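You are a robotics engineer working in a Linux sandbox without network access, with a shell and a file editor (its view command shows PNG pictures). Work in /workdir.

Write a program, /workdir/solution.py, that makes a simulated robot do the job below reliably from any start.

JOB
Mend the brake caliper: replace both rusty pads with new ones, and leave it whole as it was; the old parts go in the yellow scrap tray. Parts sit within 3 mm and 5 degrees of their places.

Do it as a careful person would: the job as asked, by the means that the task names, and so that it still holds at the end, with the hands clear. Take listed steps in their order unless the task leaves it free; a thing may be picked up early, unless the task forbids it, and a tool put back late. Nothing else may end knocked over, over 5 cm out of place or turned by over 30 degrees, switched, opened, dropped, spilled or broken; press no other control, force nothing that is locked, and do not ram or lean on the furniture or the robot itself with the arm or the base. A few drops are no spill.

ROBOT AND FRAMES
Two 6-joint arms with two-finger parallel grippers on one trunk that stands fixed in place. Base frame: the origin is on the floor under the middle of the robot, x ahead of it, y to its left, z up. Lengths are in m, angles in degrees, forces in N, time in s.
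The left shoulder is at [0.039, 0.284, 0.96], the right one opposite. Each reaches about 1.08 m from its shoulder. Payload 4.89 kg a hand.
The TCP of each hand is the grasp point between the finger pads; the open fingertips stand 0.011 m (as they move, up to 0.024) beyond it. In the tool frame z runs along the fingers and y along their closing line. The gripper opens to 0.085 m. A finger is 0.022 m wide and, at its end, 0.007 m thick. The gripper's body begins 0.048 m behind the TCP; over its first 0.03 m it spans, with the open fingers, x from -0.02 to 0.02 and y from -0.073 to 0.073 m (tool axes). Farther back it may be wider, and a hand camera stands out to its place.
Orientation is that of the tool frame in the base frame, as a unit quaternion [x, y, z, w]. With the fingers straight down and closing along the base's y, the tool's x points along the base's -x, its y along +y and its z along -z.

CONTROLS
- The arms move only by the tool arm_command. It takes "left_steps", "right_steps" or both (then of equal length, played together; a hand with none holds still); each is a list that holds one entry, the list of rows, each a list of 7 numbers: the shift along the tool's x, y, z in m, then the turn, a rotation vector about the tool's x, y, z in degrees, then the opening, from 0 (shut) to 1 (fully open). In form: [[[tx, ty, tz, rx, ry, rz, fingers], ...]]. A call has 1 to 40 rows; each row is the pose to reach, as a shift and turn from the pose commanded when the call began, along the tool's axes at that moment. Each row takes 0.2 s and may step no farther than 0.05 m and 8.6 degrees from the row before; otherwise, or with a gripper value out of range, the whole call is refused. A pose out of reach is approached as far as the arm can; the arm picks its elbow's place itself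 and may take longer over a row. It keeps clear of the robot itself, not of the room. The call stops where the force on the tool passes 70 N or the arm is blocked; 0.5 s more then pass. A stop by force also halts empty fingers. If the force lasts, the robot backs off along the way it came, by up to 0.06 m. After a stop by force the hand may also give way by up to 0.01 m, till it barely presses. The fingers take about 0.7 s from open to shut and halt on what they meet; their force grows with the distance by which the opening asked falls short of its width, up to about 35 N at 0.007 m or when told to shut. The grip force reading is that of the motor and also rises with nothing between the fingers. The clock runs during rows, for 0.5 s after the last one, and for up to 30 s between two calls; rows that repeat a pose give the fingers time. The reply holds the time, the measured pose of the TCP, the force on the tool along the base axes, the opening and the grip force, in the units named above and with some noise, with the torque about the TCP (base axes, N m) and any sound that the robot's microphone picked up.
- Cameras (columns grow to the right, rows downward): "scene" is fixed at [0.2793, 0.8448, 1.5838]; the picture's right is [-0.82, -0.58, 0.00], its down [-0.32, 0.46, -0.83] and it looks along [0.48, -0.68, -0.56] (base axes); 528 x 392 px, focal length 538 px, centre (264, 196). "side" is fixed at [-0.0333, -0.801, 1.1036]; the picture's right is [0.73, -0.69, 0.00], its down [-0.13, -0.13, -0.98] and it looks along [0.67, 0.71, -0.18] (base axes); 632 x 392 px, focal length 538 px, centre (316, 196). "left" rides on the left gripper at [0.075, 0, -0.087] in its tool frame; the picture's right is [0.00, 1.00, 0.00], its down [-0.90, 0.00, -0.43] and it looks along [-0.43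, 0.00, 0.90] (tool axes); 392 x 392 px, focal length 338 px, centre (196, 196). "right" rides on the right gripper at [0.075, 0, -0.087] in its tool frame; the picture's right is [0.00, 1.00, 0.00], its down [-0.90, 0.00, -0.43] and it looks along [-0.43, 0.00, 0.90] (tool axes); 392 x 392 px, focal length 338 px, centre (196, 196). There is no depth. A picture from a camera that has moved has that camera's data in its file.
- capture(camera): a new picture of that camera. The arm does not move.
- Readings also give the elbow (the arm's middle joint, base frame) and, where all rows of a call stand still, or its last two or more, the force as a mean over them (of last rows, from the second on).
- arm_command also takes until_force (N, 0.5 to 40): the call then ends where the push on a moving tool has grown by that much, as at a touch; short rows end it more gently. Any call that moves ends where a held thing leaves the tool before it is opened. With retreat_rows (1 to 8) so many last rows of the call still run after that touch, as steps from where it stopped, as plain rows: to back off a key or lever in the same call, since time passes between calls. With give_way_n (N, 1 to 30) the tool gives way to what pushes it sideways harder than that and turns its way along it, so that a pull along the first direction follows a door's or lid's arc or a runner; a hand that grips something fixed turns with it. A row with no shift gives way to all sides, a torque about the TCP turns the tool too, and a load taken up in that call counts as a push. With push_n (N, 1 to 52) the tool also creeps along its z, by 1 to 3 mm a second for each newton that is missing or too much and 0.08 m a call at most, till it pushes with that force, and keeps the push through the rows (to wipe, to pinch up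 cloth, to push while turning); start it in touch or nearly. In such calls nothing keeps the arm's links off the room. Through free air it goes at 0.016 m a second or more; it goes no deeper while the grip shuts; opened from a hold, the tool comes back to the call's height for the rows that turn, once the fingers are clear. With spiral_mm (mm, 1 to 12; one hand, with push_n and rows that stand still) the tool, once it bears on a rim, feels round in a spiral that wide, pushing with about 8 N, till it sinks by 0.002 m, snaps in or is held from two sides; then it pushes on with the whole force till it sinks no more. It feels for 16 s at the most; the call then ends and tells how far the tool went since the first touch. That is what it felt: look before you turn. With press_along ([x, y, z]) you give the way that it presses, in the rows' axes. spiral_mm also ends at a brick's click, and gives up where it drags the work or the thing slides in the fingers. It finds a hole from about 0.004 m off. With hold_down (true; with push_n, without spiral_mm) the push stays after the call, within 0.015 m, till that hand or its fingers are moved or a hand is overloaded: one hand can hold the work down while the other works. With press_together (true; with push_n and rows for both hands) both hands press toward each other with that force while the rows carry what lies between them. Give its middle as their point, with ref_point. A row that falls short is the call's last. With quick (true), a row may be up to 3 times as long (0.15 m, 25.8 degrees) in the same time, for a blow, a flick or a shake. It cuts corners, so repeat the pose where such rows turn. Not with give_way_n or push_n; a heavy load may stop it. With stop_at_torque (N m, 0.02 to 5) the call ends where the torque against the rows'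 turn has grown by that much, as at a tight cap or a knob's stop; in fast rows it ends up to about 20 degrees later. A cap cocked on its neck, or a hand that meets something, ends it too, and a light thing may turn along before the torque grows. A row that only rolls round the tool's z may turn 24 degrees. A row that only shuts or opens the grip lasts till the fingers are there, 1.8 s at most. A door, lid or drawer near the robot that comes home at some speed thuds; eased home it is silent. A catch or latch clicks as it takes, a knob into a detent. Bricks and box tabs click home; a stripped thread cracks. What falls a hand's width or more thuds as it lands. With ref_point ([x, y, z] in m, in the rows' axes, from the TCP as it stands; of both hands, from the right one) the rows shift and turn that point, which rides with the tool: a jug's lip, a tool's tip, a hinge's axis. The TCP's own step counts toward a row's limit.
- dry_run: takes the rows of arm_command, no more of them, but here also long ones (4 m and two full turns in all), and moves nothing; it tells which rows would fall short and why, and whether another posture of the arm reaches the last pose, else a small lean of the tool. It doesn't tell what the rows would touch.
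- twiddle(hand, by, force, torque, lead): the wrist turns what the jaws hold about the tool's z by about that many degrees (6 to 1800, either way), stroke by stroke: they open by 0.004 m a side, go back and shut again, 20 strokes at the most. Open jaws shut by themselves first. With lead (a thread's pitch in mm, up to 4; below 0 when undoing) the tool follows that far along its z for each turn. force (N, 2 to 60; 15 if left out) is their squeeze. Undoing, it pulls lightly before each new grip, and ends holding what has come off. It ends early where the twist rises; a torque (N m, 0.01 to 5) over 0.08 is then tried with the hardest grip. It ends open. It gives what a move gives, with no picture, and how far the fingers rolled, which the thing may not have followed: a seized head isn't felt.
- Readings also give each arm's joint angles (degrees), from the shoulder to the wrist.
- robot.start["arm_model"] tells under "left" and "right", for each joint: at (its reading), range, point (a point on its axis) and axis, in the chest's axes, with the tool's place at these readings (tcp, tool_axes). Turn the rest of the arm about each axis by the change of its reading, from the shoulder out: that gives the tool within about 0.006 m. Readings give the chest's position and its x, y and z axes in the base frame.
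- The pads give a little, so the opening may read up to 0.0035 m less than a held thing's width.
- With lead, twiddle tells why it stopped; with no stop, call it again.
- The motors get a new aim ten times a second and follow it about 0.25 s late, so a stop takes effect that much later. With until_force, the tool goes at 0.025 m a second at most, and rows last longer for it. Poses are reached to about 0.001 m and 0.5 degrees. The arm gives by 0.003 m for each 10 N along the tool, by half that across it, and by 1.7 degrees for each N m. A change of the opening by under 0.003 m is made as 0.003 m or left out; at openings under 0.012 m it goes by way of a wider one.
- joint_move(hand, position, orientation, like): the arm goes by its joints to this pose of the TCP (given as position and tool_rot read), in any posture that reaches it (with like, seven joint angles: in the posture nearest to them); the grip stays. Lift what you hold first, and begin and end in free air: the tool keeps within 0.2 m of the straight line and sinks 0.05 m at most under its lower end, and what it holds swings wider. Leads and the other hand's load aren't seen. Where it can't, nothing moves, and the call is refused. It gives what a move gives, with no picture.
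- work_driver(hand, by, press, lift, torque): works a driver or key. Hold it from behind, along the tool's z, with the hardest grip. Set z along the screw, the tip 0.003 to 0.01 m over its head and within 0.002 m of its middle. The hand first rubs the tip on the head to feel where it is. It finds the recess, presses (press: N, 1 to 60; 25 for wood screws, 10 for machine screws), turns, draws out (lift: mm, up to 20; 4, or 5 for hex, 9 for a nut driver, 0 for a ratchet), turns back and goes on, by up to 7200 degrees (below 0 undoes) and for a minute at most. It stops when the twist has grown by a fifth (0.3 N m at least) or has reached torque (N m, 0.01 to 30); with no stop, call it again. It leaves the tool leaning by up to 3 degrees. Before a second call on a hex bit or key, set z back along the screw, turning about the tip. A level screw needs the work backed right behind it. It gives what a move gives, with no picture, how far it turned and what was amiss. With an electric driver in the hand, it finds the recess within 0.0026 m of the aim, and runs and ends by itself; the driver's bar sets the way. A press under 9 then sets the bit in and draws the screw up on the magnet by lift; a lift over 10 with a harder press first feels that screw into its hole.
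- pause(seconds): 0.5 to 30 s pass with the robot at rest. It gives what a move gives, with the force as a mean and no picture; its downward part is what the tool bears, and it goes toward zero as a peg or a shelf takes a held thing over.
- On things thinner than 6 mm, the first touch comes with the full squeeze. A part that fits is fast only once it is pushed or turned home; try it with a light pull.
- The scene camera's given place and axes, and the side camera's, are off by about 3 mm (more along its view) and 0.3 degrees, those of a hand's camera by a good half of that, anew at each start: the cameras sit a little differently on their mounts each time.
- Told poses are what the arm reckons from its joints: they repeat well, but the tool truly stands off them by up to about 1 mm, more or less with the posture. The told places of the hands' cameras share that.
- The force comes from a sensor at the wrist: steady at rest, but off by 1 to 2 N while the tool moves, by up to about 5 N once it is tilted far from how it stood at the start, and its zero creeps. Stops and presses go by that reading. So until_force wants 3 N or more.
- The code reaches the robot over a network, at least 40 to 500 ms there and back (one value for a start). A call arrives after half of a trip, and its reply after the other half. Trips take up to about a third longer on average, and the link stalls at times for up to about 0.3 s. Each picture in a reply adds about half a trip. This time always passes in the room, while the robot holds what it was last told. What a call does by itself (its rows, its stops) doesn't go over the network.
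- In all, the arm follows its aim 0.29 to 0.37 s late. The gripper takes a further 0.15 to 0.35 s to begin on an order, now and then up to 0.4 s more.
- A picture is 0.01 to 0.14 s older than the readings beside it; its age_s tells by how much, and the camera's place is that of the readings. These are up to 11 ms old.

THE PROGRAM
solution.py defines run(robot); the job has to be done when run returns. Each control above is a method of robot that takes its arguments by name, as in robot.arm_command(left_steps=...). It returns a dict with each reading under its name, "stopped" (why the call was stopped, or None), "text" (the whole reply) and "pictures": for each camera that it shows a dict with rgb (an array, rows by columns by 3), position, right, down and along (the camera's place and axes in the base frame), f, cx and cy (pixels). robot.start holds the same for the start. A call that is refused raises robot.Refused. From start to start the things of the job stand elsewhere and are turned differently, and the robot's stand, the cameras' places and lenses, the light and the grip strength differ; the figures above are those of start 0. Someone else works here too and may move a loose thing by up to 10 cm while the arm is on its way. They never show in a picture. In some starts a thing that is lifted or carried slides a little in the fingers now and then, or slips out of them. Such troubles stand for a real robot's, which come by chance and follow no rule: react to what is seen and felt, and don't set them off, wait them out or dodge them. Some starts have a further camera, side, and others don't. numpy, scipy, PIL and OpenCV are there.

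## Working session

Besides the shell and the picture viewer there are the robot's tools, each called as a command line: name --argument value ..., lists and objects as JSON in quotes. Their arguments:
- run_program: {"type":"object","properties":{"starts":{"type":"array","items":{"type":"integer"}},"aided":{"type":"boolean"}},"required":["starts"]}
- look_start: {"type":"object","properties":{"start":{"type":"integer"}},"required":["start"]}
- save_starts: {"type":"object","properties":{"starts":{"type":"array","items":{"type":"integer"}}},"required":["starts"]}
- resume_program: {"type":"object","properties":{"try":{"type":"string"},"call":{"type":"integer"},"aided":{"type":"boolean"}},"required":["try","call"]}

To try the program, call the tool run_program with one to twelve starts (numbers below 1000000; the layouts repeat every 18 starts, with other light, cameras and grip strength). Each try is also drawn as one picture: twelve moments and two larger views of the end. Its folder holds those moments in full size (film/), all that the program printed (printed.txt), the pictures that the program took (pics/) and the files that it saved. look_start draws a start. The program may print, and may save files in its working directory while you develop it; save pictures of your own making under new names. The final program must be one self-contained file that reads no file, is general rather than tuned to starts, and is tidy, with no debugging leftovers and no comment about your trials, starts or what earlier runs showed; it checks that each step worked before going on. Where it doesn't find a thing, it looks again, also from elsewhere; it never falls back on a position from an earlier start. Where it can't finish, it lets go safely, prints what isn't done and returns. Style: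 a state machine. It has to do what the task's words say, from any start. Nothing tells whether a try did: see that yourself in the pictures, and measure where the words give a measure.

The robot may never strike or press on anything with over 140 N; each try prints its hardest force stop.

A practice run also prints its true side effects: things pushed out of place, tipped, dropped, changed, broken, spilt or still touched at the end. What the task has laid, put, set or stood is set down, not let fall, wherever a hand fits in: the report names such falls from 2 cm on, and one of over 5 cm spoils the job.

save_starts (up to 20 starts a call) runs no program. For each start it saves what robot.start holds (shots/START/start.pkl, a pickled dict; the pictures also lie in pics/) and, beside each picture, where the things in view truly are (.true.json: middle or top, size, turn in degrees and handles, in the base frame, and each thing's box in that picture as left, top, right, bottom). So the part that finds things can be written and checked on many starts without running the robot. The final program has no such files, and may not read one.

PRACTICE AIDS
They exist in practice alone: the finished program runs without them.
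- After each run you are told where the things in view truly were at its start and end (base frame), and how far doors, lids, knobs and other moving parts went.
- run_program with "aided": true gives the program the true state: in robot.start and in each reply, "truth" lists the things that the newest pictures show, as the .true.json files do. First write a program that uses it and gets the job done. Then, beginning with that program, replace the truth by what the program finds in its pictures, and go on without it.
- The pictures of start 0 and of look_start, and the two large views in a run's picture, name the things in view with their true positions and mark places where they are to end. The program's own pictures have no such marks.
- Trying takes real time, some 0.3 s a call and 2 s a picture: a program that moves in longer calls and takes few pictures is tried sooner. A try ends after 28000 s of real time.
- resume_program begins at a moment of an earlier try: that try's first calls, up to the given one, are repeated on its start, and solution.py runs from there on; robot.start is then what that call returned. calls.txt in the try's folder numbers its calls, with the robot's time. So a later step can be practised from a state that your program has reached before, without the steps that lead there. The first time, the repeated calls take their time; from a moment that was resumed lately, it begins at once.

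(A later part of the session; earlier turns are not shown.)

View /workdir/dev/v.png

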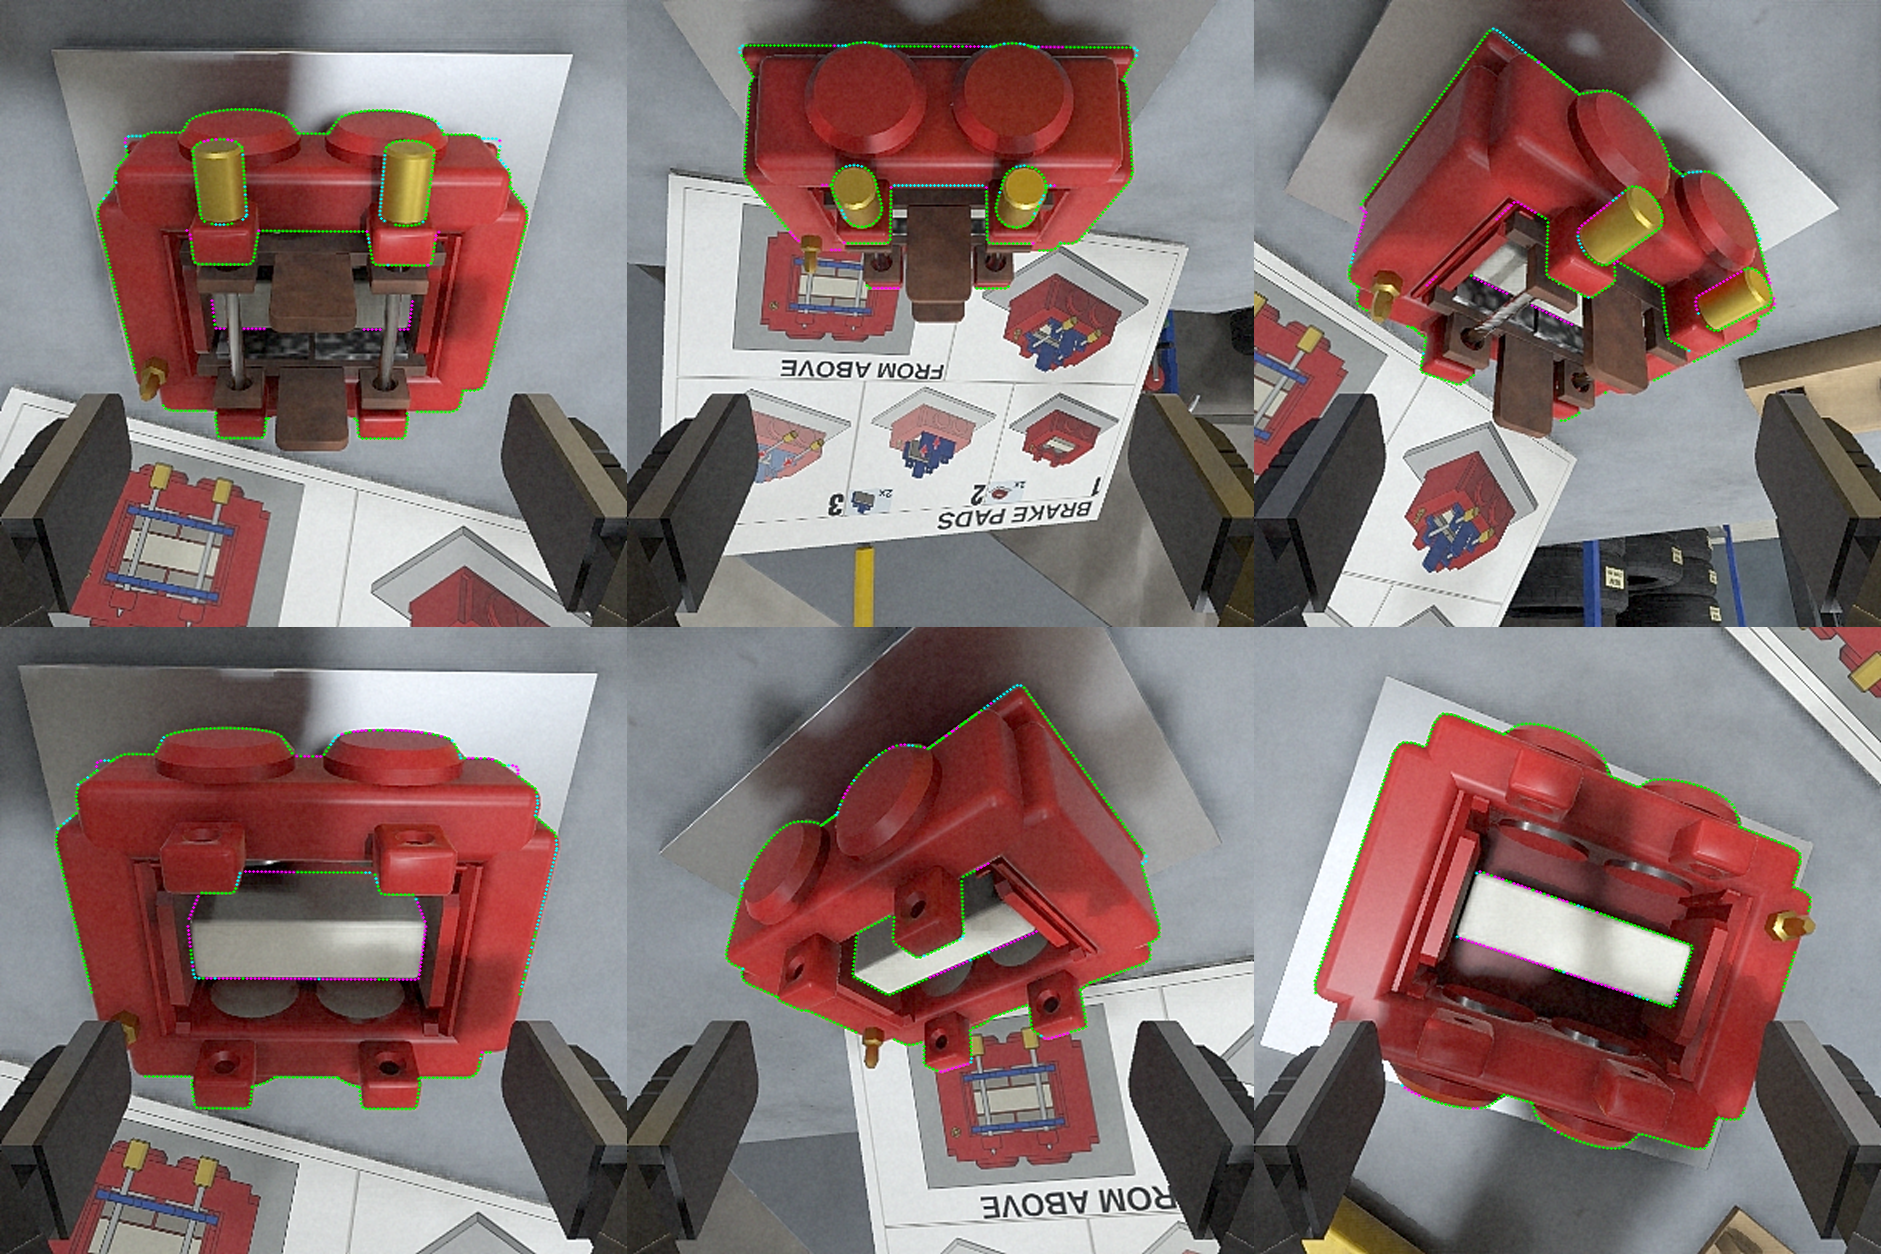

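```bash
cd /workdir && ls -la . dev dev/src runs && cat dev/src/10_geometry.py dev/src/30_vision.py
```

```text
.:
total 36
drwxr-xr-x  7 agent agent 4096 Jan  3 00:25 .
drwxr-xr-x 22 root  root  4096 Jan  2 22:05 ..
drwxr-xr-x  3 agent agent 4096 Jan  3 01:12 dev
drwxr-xr-x  2 agent agent 4096 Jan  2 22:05 pics
drwxr-xr-x  6 agent agent 4096 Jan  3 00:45 runs
drwxr-xr-x 20 agent agent 4096 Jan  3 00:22 shots
-rw-r--r--  1 agent agent 5176 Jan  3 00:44 solution.py
drwxr-xr-x  3 agent agent 4096 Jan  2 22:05 start0

dev:
total 24576
drwxr-xr-x 3 agent agent    4096 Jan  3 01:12 .
drwxr-xr-x 7 agent agent    4096 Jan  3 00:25 ..
-rw-r--r-- 1 agent agent     463 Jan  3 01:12 calx.pkl
-rw-r--r-- 1 agent agent    1817 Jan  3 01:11 common.py
-rw-r--r-- 1 agent agent     688 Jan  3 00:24 e1.py
-rw-r--r-- 1 agent agent    1605 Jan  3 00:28 e2.py
-rw-r--r-- 1 agent agent    2674 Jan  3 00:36 e3.py
-rw-r--r-- 1 agent agent    2480 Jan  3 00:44 e4.py
-rw-r--r-- 1 agent agent    3744 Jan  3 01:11 fitcal.py
-rw-r--r-- 1 agent agent    2696 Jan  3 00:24 lib0.py
-rw-r--r-- 1 agent agent     795 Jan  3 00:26 mont.py
-rw-r--r-- 1 agent agent     757 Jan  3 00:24 reach.py
-rw-r--r-- 1 agent agent    1527 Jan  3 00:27 rect.py
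-rw-r--r-- 1 agent agent     590 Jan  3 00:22 sheet.py
-rw-r--r-- 1 agent agent 1807791 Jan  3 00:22 sheet_left0.png
-rw-r--r-- 1 agent agent 1781251 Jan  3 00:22 sheet_left1.png
-rw-r--r-- 1 agent agent 1787758 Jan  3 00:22 sheet_right0.png
-rw-r--r-- 1 agent agent 1724767 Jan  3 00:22 sheet_right1.png
-rw-r--r-- 1 agent agent 2945067 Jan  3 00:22 sheet_scene0.png
-rw-r--r-- 1 agent agent 3041770 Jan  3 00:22 sheet_scene1.png
-rw-r--r-- 1 agent agent 3043435 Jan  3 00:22 sheet_side0.png
-rw-r--r-- 1 agent agent 2919039 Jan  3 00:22 sheet_side1.png
drwxr-xr-x 2 agent agent    4096 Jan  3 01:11 src
-rw-r--r-- 1 agent agent     366 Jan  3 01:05 t.py
-rw-r--r-- 1 agent agent 3698142 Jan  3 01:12 v.png
-rw-r--r-- 1 agent agent 2328644 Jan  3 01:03 v1.png

dev/src:
total 28
drwxr-xr-x 2 agent agent 4096 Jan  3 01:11 .
drwxr-xr-x 3 agent agent 4096 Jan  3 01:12 ..
-rw-r--r-- 1 agent agent 5762 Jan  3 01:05 10_geometry.py
-rw-r--r-- 1 agent agent 8630 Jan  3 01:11 30_vision.py

runs:
total 24
drwxr-xr-x 6 agent agent 4096 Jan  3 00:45 .
drwxr-xr-x 7 agent agent 4096 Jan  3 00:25 ..
drwxr-xr-x 4 agent agent 4096 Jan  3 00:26 002_start0
drwxr-xr-x 4 agent agent 4096 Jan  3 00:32 003_start0
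drwxr-xr-x 4 agent agent 4096 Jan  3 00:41 004_start0
drwxr-xr-x 4 agent agent 4096 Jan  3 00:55 005_start0
"""Change both pads of a brake caliper with a two-armed robot."""
import itertools

import cv2
import numpy as np
from scipy.spatial import ConvexHull
from scipy.spatial.transform import Rotation

MM = 1e-3
X, Y, Z = np.eye(3)
HANDS = ("right", "left")


# ---------------------------------------------------------------- poses (4 x 4, metres, degrees)

def unit(v):
    v = np.asarray(v, float)
    return v / (np.linalg.norm(v, axis=-1, keepdims=True) + 1e-12)


def frame(place=(0, 0, 0), axes=None):
    pose = np.eye(4)
    pose[:3, 3] = place
    if axes is not None:
        pose[:3, :3] = axes
    return pose


def shift(x=0.0, y=0.0, z=0.0):
    """A shift given in millimetres."""
    return frame(np.array([x, y, z]) * MM)


def turn(axis, degrees):
    return frame(axes=Rotation.from_rotvec(unit(axis) * degrees, degrees=True).as_matrix())


def inverse(pose):
    return frame(-pose[:3, :3].T @ pose[:3, 3], pose[:3, :3].T)


def apply(pose, points):
    return np.asarray(points) @ pose[:3, :3].T + pose[:3, 3]


def moved(pose, by):
    return frame(pose[:3, 3] + by, pose[:3, :3])


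def raised(pose, mm):
    return moved(pose, Z * mm * MM)


def heading(v):
    return np.degrees(np.arctan2(v[1], v[0]))


def upright(place, yaw):
    return frame(place) @ turn(Z, yaw)


def rotation_vector(pose):
    return Rotation.from_matrix(pose[:3, :3]).as_rotvec(degrees=True)


def angle_between(a, b):
    return np.degrees(np.arccos(np.clip(unit(a) @ unit(b), -1, 1)))


def apart(a, b):
    """Distance (mm) and angle (degrees) between two poses."""
    return np.linalg.norm(a[:3, 3] - b[:3, 3]) / MM, np.linalg.norm(rotation_vector(inverse(a) @ b))


# ---------------------------------------------------------------- shapes (given in millimetres)

class Solid:
    """A convex piece of one colour. Pieces that are not `exact` hide things but give no outline."""

    def __init__(self, colour, points, exact=True):
        points = np.asarray(points, float) * MM
        hull = ConvexHull(points)
        self.colour, self.exact = colour, exact
        self.points = points[hull.vertices]
        self.planes = hull.equations[np.unique(hull.equations.round(6), axis=0, return_index=True)[1]]
        self.low, self.high = self.points.min(0), self.points.max(0)
        self.centre = (self.low + self.high) / 2
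        self.radius = np.linalg.norm(self.points - self.centre, axis=1).max()


def box(colour, xs, ys, zs, rounding=0.0, exact=True):
    low, high = np.sort(np.array([xs, ys, zs], float)).T
    signs = np.array(list(itertools.product((-1, 1), repeat=3)))
    corners = (low + high) / 2 + signs * ((high - low) / 2 - rounding)
    octant = unit([d for d in itertools.product((0, 1), repeat=3) if any(d)]) * rounding * 1.03
    return Solid(colour, (corners[:, None] + signs[:, None] * np.minimum(octant, rounding)).reshape(-1, 3), exact)


def lathe(colour, profile, y=0.0, z=0.0, sides=20, exact=True):
    """A round piece along x, from (x, radius) pairs."""
    angles = np.arange(sides) * 2 * np.pi / sides
    return Solid(colour, [(x, y + r * np.cos(a), z + r * np.sin(a)) for x, r in profile for a in angles], exact)


def plate(colour, xs, half_outline, y=0.0, exact=True):
    """A flat piece across x, mirrored about y, from (half width, z) pairs."""
    return Solid(colour, [(x, y + s * w, z) for x in xs for s in (-1, 1) for w, z in half_outline], exact)


class Body:
    """Solids at a pose."""

    def __init__(self, solids, pose):
        self.solids, self.pose = solids, pose

    def at(self, pose):
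        return Body(self.solids, pose)

    @property
    def place(self):
        return self.pose[:3, 3]


def cast(bodies, origin, rays):
    """Depth, in ray lengths, and colour of what each ray meets first."""
    depth, colour = np.full(len(rays), np.inf), np.full(len(rays), "", "U8")
    lengths = np.linalg.norm(rays, axis=1)
    for body in bodies:
        start, ways = apply(inverse(body.pose), origin), rays @ body.pose[:3, :3]
        for solid in body.solids:
            to = solid.centre - start
            reach = to @ to - solid.radius ** 2
            near = np.flatnonzero(ways @ to > np.sqrt(reach) * lengths) if reach > 0 else np.arange(len(rays))
            if not len(near):
                continue
            slope = ways[near] @ solid.planes[:, :3].T
            slope[slope == 0] = 1e-12
            t = -(solid.planes[:, :3] @ start + solid.planes[:, 3]) / slope
            enter, leave = np.where(slope < 0, t, -np.inf).max(1), np.where(slope > 0, t, np.inf).min(1)
            hit = (enter < leave) & (enter > 0) & (enter < depth[near])
            depth[near[hit]], colour[near[hit]] = enter[hit], solid.colour
    return depth, colour


def clearance(balls, bodies, horizon=0.03):
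    """The least gap between balls (x, y, z, radius) and bodies, `horizon` at the most."""
    least = horizon
    for body in bodies:
        low, high = np.array([s.low for s in body.solids]), np.array([s.high for s in body.solids])
        centres, radii = apply(inverse(body.pose), balls[:, :3]), balls[:, 3]
        near = np.maximum(low.min(0) - centres, centres - high.max(0)).max(1) - radii < least
        if not near.any():
            continue
        centres, radii = centres[near], radii[near]
        outside = np.maximum(low[:, None] - centres, centres - high[:, None])
        gaps = np.linalg.norm(np.maximum(outside, 0), axis=2) + np.minimum(outside.max(2), 0) - radii
        for solid, gap in zip(body.solids, gaps):
            close = gap < least
            if close.any():
                faces = (centres[close] @ solid.planes[:, :3].T + solid.planes[:, 3]).max(1) - radii[close]
                least = min(least, np.maximum(gap[close], faces).min())
    return least


# ---------------------------------------------------------------- pictures

def ramp(value, zero, one):
    return np.clip((value - zero) / (one - zero), 0, 1)


def likeness(rgb, colour):
    """How much each pixel looks like a colour, from 0 to 1."""
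    r, g, b = rgb[..., 0], rgb[..., 1], rgb[..., 2]
    reddish, yellowish = (r - g) / (r + g + 20), (g - b) / (g + b + 20)
    if colour == "red":
        return ramp(reddish - np.maximum(yellowish, 0), 0.17, 0.33)
    if colour == "blue":
        return ramp((b - r) / (b + r + 20), 0.22, 0.36) * ramp((b - g) / (b + g + 20), 0.1, 0.18)
    if colour in ("yellow", "brass"):
        return ramp(yellowish, 0.2 if colour == "brass" else 0.36, 0.34 if colour == "brass" else 0.5) * ramp(reddish, 0.3, 0.2)
    if colour == "wood":
        return ramp(yellowish, 0.09, 0.14) * ramp(yellowish, 0.42, 0.34) * ramp(reddish, 0.04, 0.08) * ramp(reddish, 0.26, 0.2)
    if colour == "rust":
        return ramp(reddish, 0.1, 0.15) * ramp(reddish, 0.44, 0.36) * ramp(yellowish, 0.0, 0.04) * ramp(yellowish / (reddish + 0.02), 1.3, 1.0)
    raise ValueError(colour)


class View:
    """One picture with its camera. `robot` holds the parts of the robot that may hide things."""

    def __init__(self, picture, pose, robot=()):
        self.rgb = np.asarray(picture["rgb"], np.float32)
        self.pose, self.robot = pose, list(robot)
        self.focal, self.middle = picture["f"], np.array([picture["cx"], picture["cy"]])
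        self.size = np.array(self.rgb.shape[1::-1])
        self.origin = pose[:3, 3]
        self.maps = {}

    def project(self, points):
        local = apply(inverse(self.pose), points)
        return local[..., :2] / np.maximum(local[..., 2:], 1e-3) * self.focal + self.middle

    def rays(self, pixels):
        slopes = (np.asarray(pixels, float) - self.middle) / self.focal
        return np.concatenate([slopes, np.ones(slopes.shape[:-1] + (1,))], -1) @ self.pose[:3, :3].T

    def on_level(self, pixels, height):
        rays = self.rays(pixels)
        return self.origin + rays * (height - self.origin[2]) / np.minimum(rays[..., 2:], -1e-3)

    def covers(self, pixels, border=2):
        return ((pixels > border) & (pixels < self.size - border)).all(-1)

    def map(self, colour):
        if colour not in self.maps:
            self.maps[colour] = likeness(cv2.GaussianBlur(self.rgb, (0, 0), 0.7), colour).astype(np.float32)
        return self.maps[colour]

    @staticmethod
    def sample(image, pixels):
        where = (pixels - 0.5).astype(np.float32)
        return cv2.remap(image, where[..., 0], where[..., 1], cv2.INTER_LINEAR, borderMode=cv2.BORDER_REPLICATE)


def camera_pose(picture):
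    axes = np.column_stack([picture["right"], picture["down"], picture["along"]])
    return frame(picture["position"], Rotation.from_matrix(axes).as_matrix())


TINTS = ("red", "blue", "yellow", "brass", "wood", "rust")


def outline(view, body, others, spacing=2.5):
    """Visible points of a body's outline (its own frame), their normals and the colours on both sides."""
    to_camera = inverse(view.pose) @ body.pose
    found = []
    for solid in body.solids:
        depth = apply(to_camera, solid.points)[:, 2]
        if not solid.exact or depth.min() < 0.02:
            continue
        pixels = view.project(apply(body.pose, solid.points))
        ring = cv2.convexHull(pixels.astype(np.float32), returnPoints=False).ravel()
        after = np.roll(ring, -1)
        sides = pixels[after] - pixels[ring]
        ends = np.cumsum(np.linalg.norm(sides, axis=1))
        along = np.arange(spacing / 2, min(ends[-1], 4000), spacing)
        k = np.searchsorted(ends, along)
        rest = (ends[k] - along) / np.linalg.norm(sides[k], axis=1)
        first, second = rest / depth[ring[k]], (1 - rest) / depth[after[k]]
        share = (first / (first + second))[:, None]
        normals = unit(sides[k][:, ::-1] * (1, -1))
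        normals *= np.sign(((pixels[ring[k]] - pixels.mean(0)) * normals).sum(1, keepdims=True))
        found.append((share * solid.points[ring[k]] + (1 - share) * solid.points[after[k]], normals,
                      np.full(len(k), solid.colour, "U8")))
    if not found:
        return np.zeros((0, 3)), np.zeros((0, 2)), np.zeros(0, "U8"), np.zeros(0, "U8")
    points, normals, inside = (np.concatenate(column) for column in zip(*found))
    pixels = view.project(apply(body.pose, points))
    own_depth = apply(to_camera, points)[:, 2]
    keep = np.flatnonzero(view.covers(pixels, 4))
    outside = inside.copy()
    for offset in (0.7, 3.0, -1.5):
        depth, colour = cast([body, *others, *view.robot], view.origin, view.rays(pixels[keep] + offset * normals[keep]))
        if offset > 0:
            outside[keep] = colour
            keep = keep[(colour != inside[keep]) & (depth > own_depth[keep] - 1.5 * MM)]
        else:
            keep = keep[colour == inside[keep]]
    keep = keep[np.isin(inside[keep], TINTS + ("rubber",)) | np.isin(outside[keep], TINTS)]
    return points[keep], normals[keep], inside[keep], outside[keep]


def find_edges(view, pixels, normals, inside, outside, reach):
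    """How far along its normal each outline point finds its edge (pixels), and whether it does."""
    offsets = np.arange(-2 * reach - 5, 2 * reach + 6) / 2
    colours = view.sample(view.rgb, pixels[:, None] + offsets[:, None] * normals[:, None])
    member = np.zeros(colours.shape[:2])
    tinted = np.isin(inside, TINTS)
    rubber = inside == "rubber"
    for tint in TINTS:
        member[inside == tint] = likeness(colours[inside == tint], tint)
        behind = ~tinted & ~rubber & (outside == tint)
        member[behind] = 1 - likeness(colours[behind], tint)
    member[rubber] = -np.log(colours[rubber].mean(2) + 10) * 1.5
    steps = np.lib.stride_tricks.sliding_window_view(member, 11, axis=1) @ np.array([1] * 5 + [0] + [-1] * 5) / 5
    best = (np.minimum(steps, 1 + 0.1 * steps) - 0.25 * np.abs(offsets[5:-5]) / reach).argmax(1)
    rows = np.arange(len(pixels))
    window = colours[rows[:, None], best[:, None] + np.arange(11)]
    window = np.where(rubber[:, None, None], window, window - window.mean(2, keepdims=True))
    inner, outer = window[:, :2].mean(1), window[:, -2:].mean(1)
    contrast = ((inner - outer) ** 2).sum(1)
    share = ((window[:, 2:9] - outer[:, None]) * (inner - outer)[:, None]).sum(2) / (contrast[:, None] + 1e-6)
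    return offsets[5 + best] + (share.clip(0, 1).sum(1) - 3.5) / 2, (steps[rows, best] > 0.45) & (contrast > 60)


def nudge(pose, anchor, step):
    """A pose after a step (mm, degrees) along and about the axes of an anchor frame."""
    change = frame(step[:3] * MM, Rotation.from_rotvec(step[3:], degrees=True).as_matrix())
    return anchor @ change @ inverse(anchor) @ pose


def fit(body, views, others, freedom, anchor=None, reaches=(10, 6, 3, 2)):
    """Lay a body's outline on the edges in some views.

    `freedom` tells how far it may be off (mm, degrees) along and about the axes of `anchor`.
    Returns the fitted body and the share of its outline that lies on edges.
    """
    anchor = body.pose if anchor is None else anchor
    freedom = np.asarray(freedom, float)
    free = np.flatnonzero(freedom)
    step, support, current = np.zeros(6), 0.0, body
    for reach in reaches:
        targets, count = [], 0
        for view in views:
            points, normals, inside, outside = outline(view, current, others)
            if len(points):
                pixels = view.project(apply(current.pose, points))
                offset, good = find_edges(view, pixels, normals, inside, outside, reach)
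                targets.append((view, points[good], normals[good], ((pixels * normals).sum(1) + offset)[good]))
                count += len(points)
        if sum(len(t[1]) for t in targets) < 12:
            return current, 0.0

        def misses(trial):
            pose = nudge(body.pose, anchor, trial)
            return np.concatenate([(v.project(apply(pose, p)) * n).sum(1) - at for v, p, n, at in targets])

        for scale in np.geomspace(reach / 2, max(reach / 6, 0.5), 4):
            miss = misses(step)
            slopes = np.column_stack([(misses(step + 0.01 * e) - miss) / 0.01 for e in np.eye(6)[free]])
            weighted = slopes.T / (1 + (miss / scale) ** 2) ** 2 / 4
            stiffness = 1 / freedom[free] ** 2
            step[free] -= np.linalg.solve(weighted @ slopes + np.diag(stiffness), weighted @ miss + stiffness * step[free])
        current = body.at(nudge(body.pose, anchor, step))
        support = (np.abs(misses(step)) < 1.2).sum() / count
    return current, support
```

```bash
cd /workdir && cat dev/lib0.py dev/common.py dev/fitcal.py dev/mont.py
```

```text
import numpy as np, time, pickle
from scipy.spatial.transform import Rotation as Rot
def unit(v): v=np.asarray(v,float); return v/np.linalg.norm(v)
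def rz(d): return Rot.from_euler('z',d,degrees=True).as_matrix()
def rot(ax,d): return Rot.from_rotvec(unit(ax)*np.radians(d)).as_matrix()
DOWN=np.diag([-1.,1.,-1.])
def tool(yaw,tilt=0,roll=0,spin=0):
    return rz(yaw)@rot([1,0,0],roll)@rot([0,1,0],-tilt)@DOWN@rz(spin)
CAMP=np.array([0.075,0,-0.087])
def stretch(hand,p,R):
    B=np.array([0.06,0.42 if hand=='left' else -0.42,0.96]); s=-1 if hand=='left' else 1
    W=np.asarray(p)-0.242*R[:,2]-B
    r=np.hypot(W[0],W[1]); a=np.arctan2(W[1],W[0])-s*np.arcsin(0.134/r)
    u=np.array([np.cos(a),np.sin(a),0]); n=np.array([-u[1],u[0],0])
    a5=unit(np.cross(R[:,2],n))
    if a5@u<0 and R[2,2]<0: a5=-a5
    W1=W-0.1*a5
    return np.hypot(W1@u,W1[2])
class Arm:
    def __init__(s,robot,hand):
        s.r=robot; s.h=hand; s.last=robot.start; s.g=min(1,s.last[hand+'_finger_gap']/0.085); s.sync()
    def meas(s):
        return np.array(s.last[s.h+'_position']),Rot.from_quat(s.last[s.h+'_tool_rot']).as_matrix()
    def sync(s): s.p,s.R=s.meas()
    def rows(s,poses,**kw):
        rows=[list(s.R.T@(p-s.p))+list(Rot.from_matrix(s.R.T@R).as_rotvec(degrees=True))+[g] for p,R,g in poses]
        rows=[[float(x) for x in r] for r in rows]
        s.last=s.r.arm_command(**{s.h+'_steps':[rows]},**kw)
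        s.p,s.R,s.g=poses[-1]
        if s.last['stopped']: s.sync()
        return s.last
    def move(s,p=None,R=None,g=None,step=0.03,dstep=6,hold=0,**kw):
        p=s.p if p is None else np.asarray(p,float); R=s.R if R is None else R; g=s.g if g is None else g
        rv=Rot.from_matrix(s.R.T@R).as_rotvec()
        n=int(max(1,np.ceil(np.linalg.norm(p-s.p)/step),np.ceil(np.degrees(np.linalg.norm(rv))/dstep)))
        P=[(s.p+(p-s.p)*k/n,s.R@Rot.from_rotvec(rv*k/n).as_matrix(),g) for k in range(1,n+1)]+[(p,R,g)]*hold
        for i in range(0,len(P),40):
            o=s.rows(P[i:i+40],**kw)
            if o['stopped']: break
        return o
    def show(s,tag=''):
        p,R=s.meas(); L=s.last; h=s.h
        print(tag,'t',L['time_s'],'p',p,'err mm',np.round((p-s.p)*1e3,2),'deg',np.round(Rot.from_matrix(R@s.R.T).as_rotvec(degrees=True),2),'F',L[h+'_wrist_force'],'M',L[h+'_moment'],'gap',L[h+'_finger_gap'],L[h+'_grasp_force'],'q',L[h+'_joint angles'],'stop',L['stopped'],list(L.get('pictures',{})))
    def view(s,target,R,dist):
        al=R@unit([-0.4334,0,0.9012])
        return np.asarray(target)-al*dist-R@CAMP
def things(o,name): return [t for t in o['truth'] if t['name']==name] if isinstance(o['truth'],list) else [t for t in o['truth']['things'] if t['name']==name]
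import glob,json,pickle,sys,time
sys.path.insert(0,'/workdir/dev')
from mont import mont
def loadsrc(*names):
    for f in sorted(glob.glob('/workdir/dev/src/*.py')):
        if not names or any(n in f for n in names): exec(compile(open(f).read(),f,'exec'),globals())
def loadpic(f):
    import cv2,numpy as np
    d=json.load(open(f[:-4]+'.json')); d={k:np.array(v) if isinstance(v,list) else v for k,v in d.items()}
    d['rgb']=cv2.imread(f)[:,:,::-1].copy(); return d
def draw(view,bodies,others=(),s=2,gamma=0.75,reach=3):
    im=cv2.resize((255*(view.rgb[:,:,::-1]/255)**gamma).astype(np.uint8),None,fx=s,fy=s,interpolation=cv2.INTER_CUBIC)
    for b in bodies:
        P,N,I,O=outline(view,b,[o for o in list(bodies)+list(others) if o is not b])
        if not len(P): continue
        uv=view.project(apply(b.pose,P)); off,good=find_edges(view,uv,N,I,O,reach)
        for p,o,g in zip(uv,off,good):
            c=(0,255,0) if g and abs(o)<1.2 else (255,255,0) if g else (255,0,255)
            cv2.circle(im,(int(p[0]*s*16-8),int(p[1]*s*16-8)),14,c,-1,cv2.LINE_AA,4)
    return im
def wire(view,bodies,s=2,gamma=0.75,im=None,col=(0,255,0)):
    if im is None: im=cv2.resize((255*(view.rgb[:,:,::-1]/255)**gamma).astype(np.uint8),None,fx=s,fy=s,interpolation=cv2.INTER_CUBIC)
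    for b in bodies:
        for so in b.solids:
            P=apply(b.pose,so.points)
            if apply(inverse(view.pose),P)[:,2].min()<0.01: continue
            h=cv2.convexHull((view.project(P)*s*16-8).astype(np.int32))
            cv2.polylines(im,[h],True,col,1,cv2.LINE_AA,4)
    return im
def truths(i,name):
    T={}
    for f in glob.glob(f'/workdir/shots/{i}/pics/*.true.json'):
        for t in json.load(open(f))['things']:
            if t['name']==name: T[tuple(t['centre'])]=t
    return [T[k] for k in sorted(T)]
exec(open('dev/common.py').read()); loadsrc('10_','30_')
np.set_printoptions(precision=2,suppress=True,linewidth=200)
P=dict(top=69,xb=49,yb=59,ye=67,xe=37,r=4,zb=22,fx=48,fy=67,fz0=20,fz1=26,by=24,bz=42,br=19.5,bx1=53,bx2=57,br2=15.5,lx0=30.5,lx1=42.5,lw=9,lz=89,dx=10,dy=34,dz=66,hx=-63,hr=7,hz=80)
def model(p,pins):
    globals().update({'_'+k:v for k,v in p.items()})
    S=[box('red',(-_fx,_fx),(-_fy,_fy),(_fz0,_fz1),2),box('disc',(-_dx,_dx),(-_dy,_dy),(26,_dz),1),box('steel',(-75,75),(-95,95),(0,9),exact=False)]
    for s in(-1,1):
        S+=[box('red',(s*30,s*_xb),(-_yb,_yb),(_zb,_top),_r),box('red',(-_xe,_xe),(s*45,s*_ye),(_zb,_top),_r),box('red',(-18,18),(s*37,s*46),(26,_top-3),exact=False)]
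        for t in(-1,1):
            S+=[lathe('red',[(s*45,_br),(s*_bx1,_br),(s*_bx2,_br2)],t*_by,_bz,32),box('red',(s*_lx0,s*_lx1),(t*26-_lw,t*26+_lw),(60,_lz),1.5)]
        if pins:
            S+=[lathe('brass',[(_hx,_hr-1),(_hx+1,_hr),(-43,_hr)],26*s,_hz),lathe('steel',[(-43,2.5),(46,2.5)],26*s,80,exact=False)]
            S+=[box('rust',(s*18,s*27),(-44,44),(26,70),exact=False),box('rust',(s*20,s*27),(-36,36),(70,90),exact=False),box('rust',(s*20,s*27),(-13,13),(70,109),exact=False)]
    S+=[box('brass',(18,28),(-62,-51),(66,86),exact=False)]
    return S
CAM=frame([0.075,0,-0.087],np.column_stack([[0,1,0],[-0.9012,0,-0.4334],[-0.4334,0,0.9012]]))
FING=[box('finger',(-13,13),(s*41,s*70),(-40,13),exact=False) for s in(-1,1)]
RUB=lambda q:[Solid('rubber',[(x,s*y,z) for y in(q[0],q[0]+1.5) for x,z in [(sx*w,z) for sx in(-1,1) for w,z in((q[1]-1.5,q[2]),(q[1],q[2]-1.5),(q[1],q[2]-37.5))]]) for s in(-1,1)]
files=[('runs/002_start0/pics/%03d_right.png'%k,1) for k in(5,9,14,19,24,29,34,39)]+[('runs/004_start0/pics/%03d_right.png'%k,0) for k in(142,147,151,156,160,165)]
pics=[(loadpic(f),p) for f,p in files]
keys=list(P); x=np.array([P[k] for k in keys]+[0]*12,float)
def build(x):
    p=dict(zip(keys,x)); pose=upright([0.8992,-0.0572,0.74],22); pose=nudge(pose,pose,x[-12:-6])
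    mount=nudge(np.eye(4),np.eye(4),x[-6:])
    return {k:Body(model(p,k),pose) for k in(0,1)},[View(pc,camera_pose(pc)@mount,[Body(FING,camera_pose(pc)@inverse(CAM))]) for pc,_ in pics]
def support_pts(view,body,uv,N):
    # signed distance of the model's nearest silhouette along the normal, by support function of the owning solid
    pass
x0=x.copy(); sig=np.array([3.]*len(keys)+[3,3,0.05,0.01,0.01,2]+[2,2,2,.2,.2,.2]); sig[keys.index('lz')]=0.2; sig[keys.index('hz')]=0.2
for it,reach in enumerate([6,4,3,3,2,2,2]):
    B,V=build(x); T=[]
    for v,(pc,k) in zip(V,pics):
        Pn,N,I,O=outline(v,B[k],[]); uv=v.project(apply(B[k].pose,Pn)); off,good=find_edges(v,uv,N,I,O,reach)
        Pn,N,uv,off=Pn[good],N[good],uv[good],off[good]
        own=np.argmin([np.abs((Pn@s.planes[:,:3].T+s.planes[:,3]).max(1))+(0 if s.exact else 1) for s in B[k].solids],0)
        T.append((N,(uv*N).sum(1)+off,own))
    def res(x):
        B,V=build(x); out=[]
        for v,(pc,k),(N,at,own) in zip(V,pics,T):
            r=np.zeros(len(N))
            for j in np.unique(own):
                m=own==j; q=v.project(apply(B[k].pose,B[k].solids[j].points)); r[m]=(N[m]@q.T).max(1)-at[m]
            out.append(r)
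        return np.concatenate(out)
    r=res(x); J=np.column_stack([(res(x+e*0.05)-res(x-e*0.05))/0.1 for e in np.eye(len(x))])
    d=np.zeros(len(x))
    for _ in range(5):
        w=1/(1+((r+J@d)/max(0.5,reach/4))**2)**2
        d=-np.linalg.solve((J.T*w)@J+np.diag(1/sig**2),(J.T*w)@r+(x-x0)/sig**2)
    x+=d; print(it,len(r),np.median(np.abs(r)),x[-12:])
print({k:round(float(v),1) for k,v in zip(keys,x)})
B,V=build(x)
mont([draw(V[i],[B[pics[i][1]]],s=1.6) for i in(1,3,4,8,11,13)],3,1)
pickle.dump(x,open('dev/calx.pkl','wb'))
import sys,cv2,numpy as np
def mont(files,cols,scale,out='dev/v.png',crop=None):
    ims=[]
    for f in files:
        im=cv2.imread(f) if isinstance(f,str) else f
        if crop: im=im[crop[1]:crop[3],crop[0]:crop[2]]
        im=cv2.resize(im,None,fx=scale,fy=scale,interpolation=cv2.INTER_CUBIC)
        if isinstance(f,str): cv2.putText(im,f.split('/')[-1][:-4],(4,16),0,0.55,(0,255,0),1)
        ims.append(im)
    H=max(i.shape[0] for i in ims); W=max(i.shape[1] for i in ims)
    ims=[cv2.copyMakeBorder(i,0,H-i.shape[0],0,W-i.shape[1],0) for i in ims]
    while len(ims)%cols: ims.append(np.zeros_like(ims[0]))
    cv2.imwrite(out,np.vstack([np.hstack(ims[i:i+cols]) for i in range(0,len(ims),cols)]))
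if __name__=='__main__':
    mont(sys.argv[3:],int(sys.argv[1]),float(sys.argv[2]))
```

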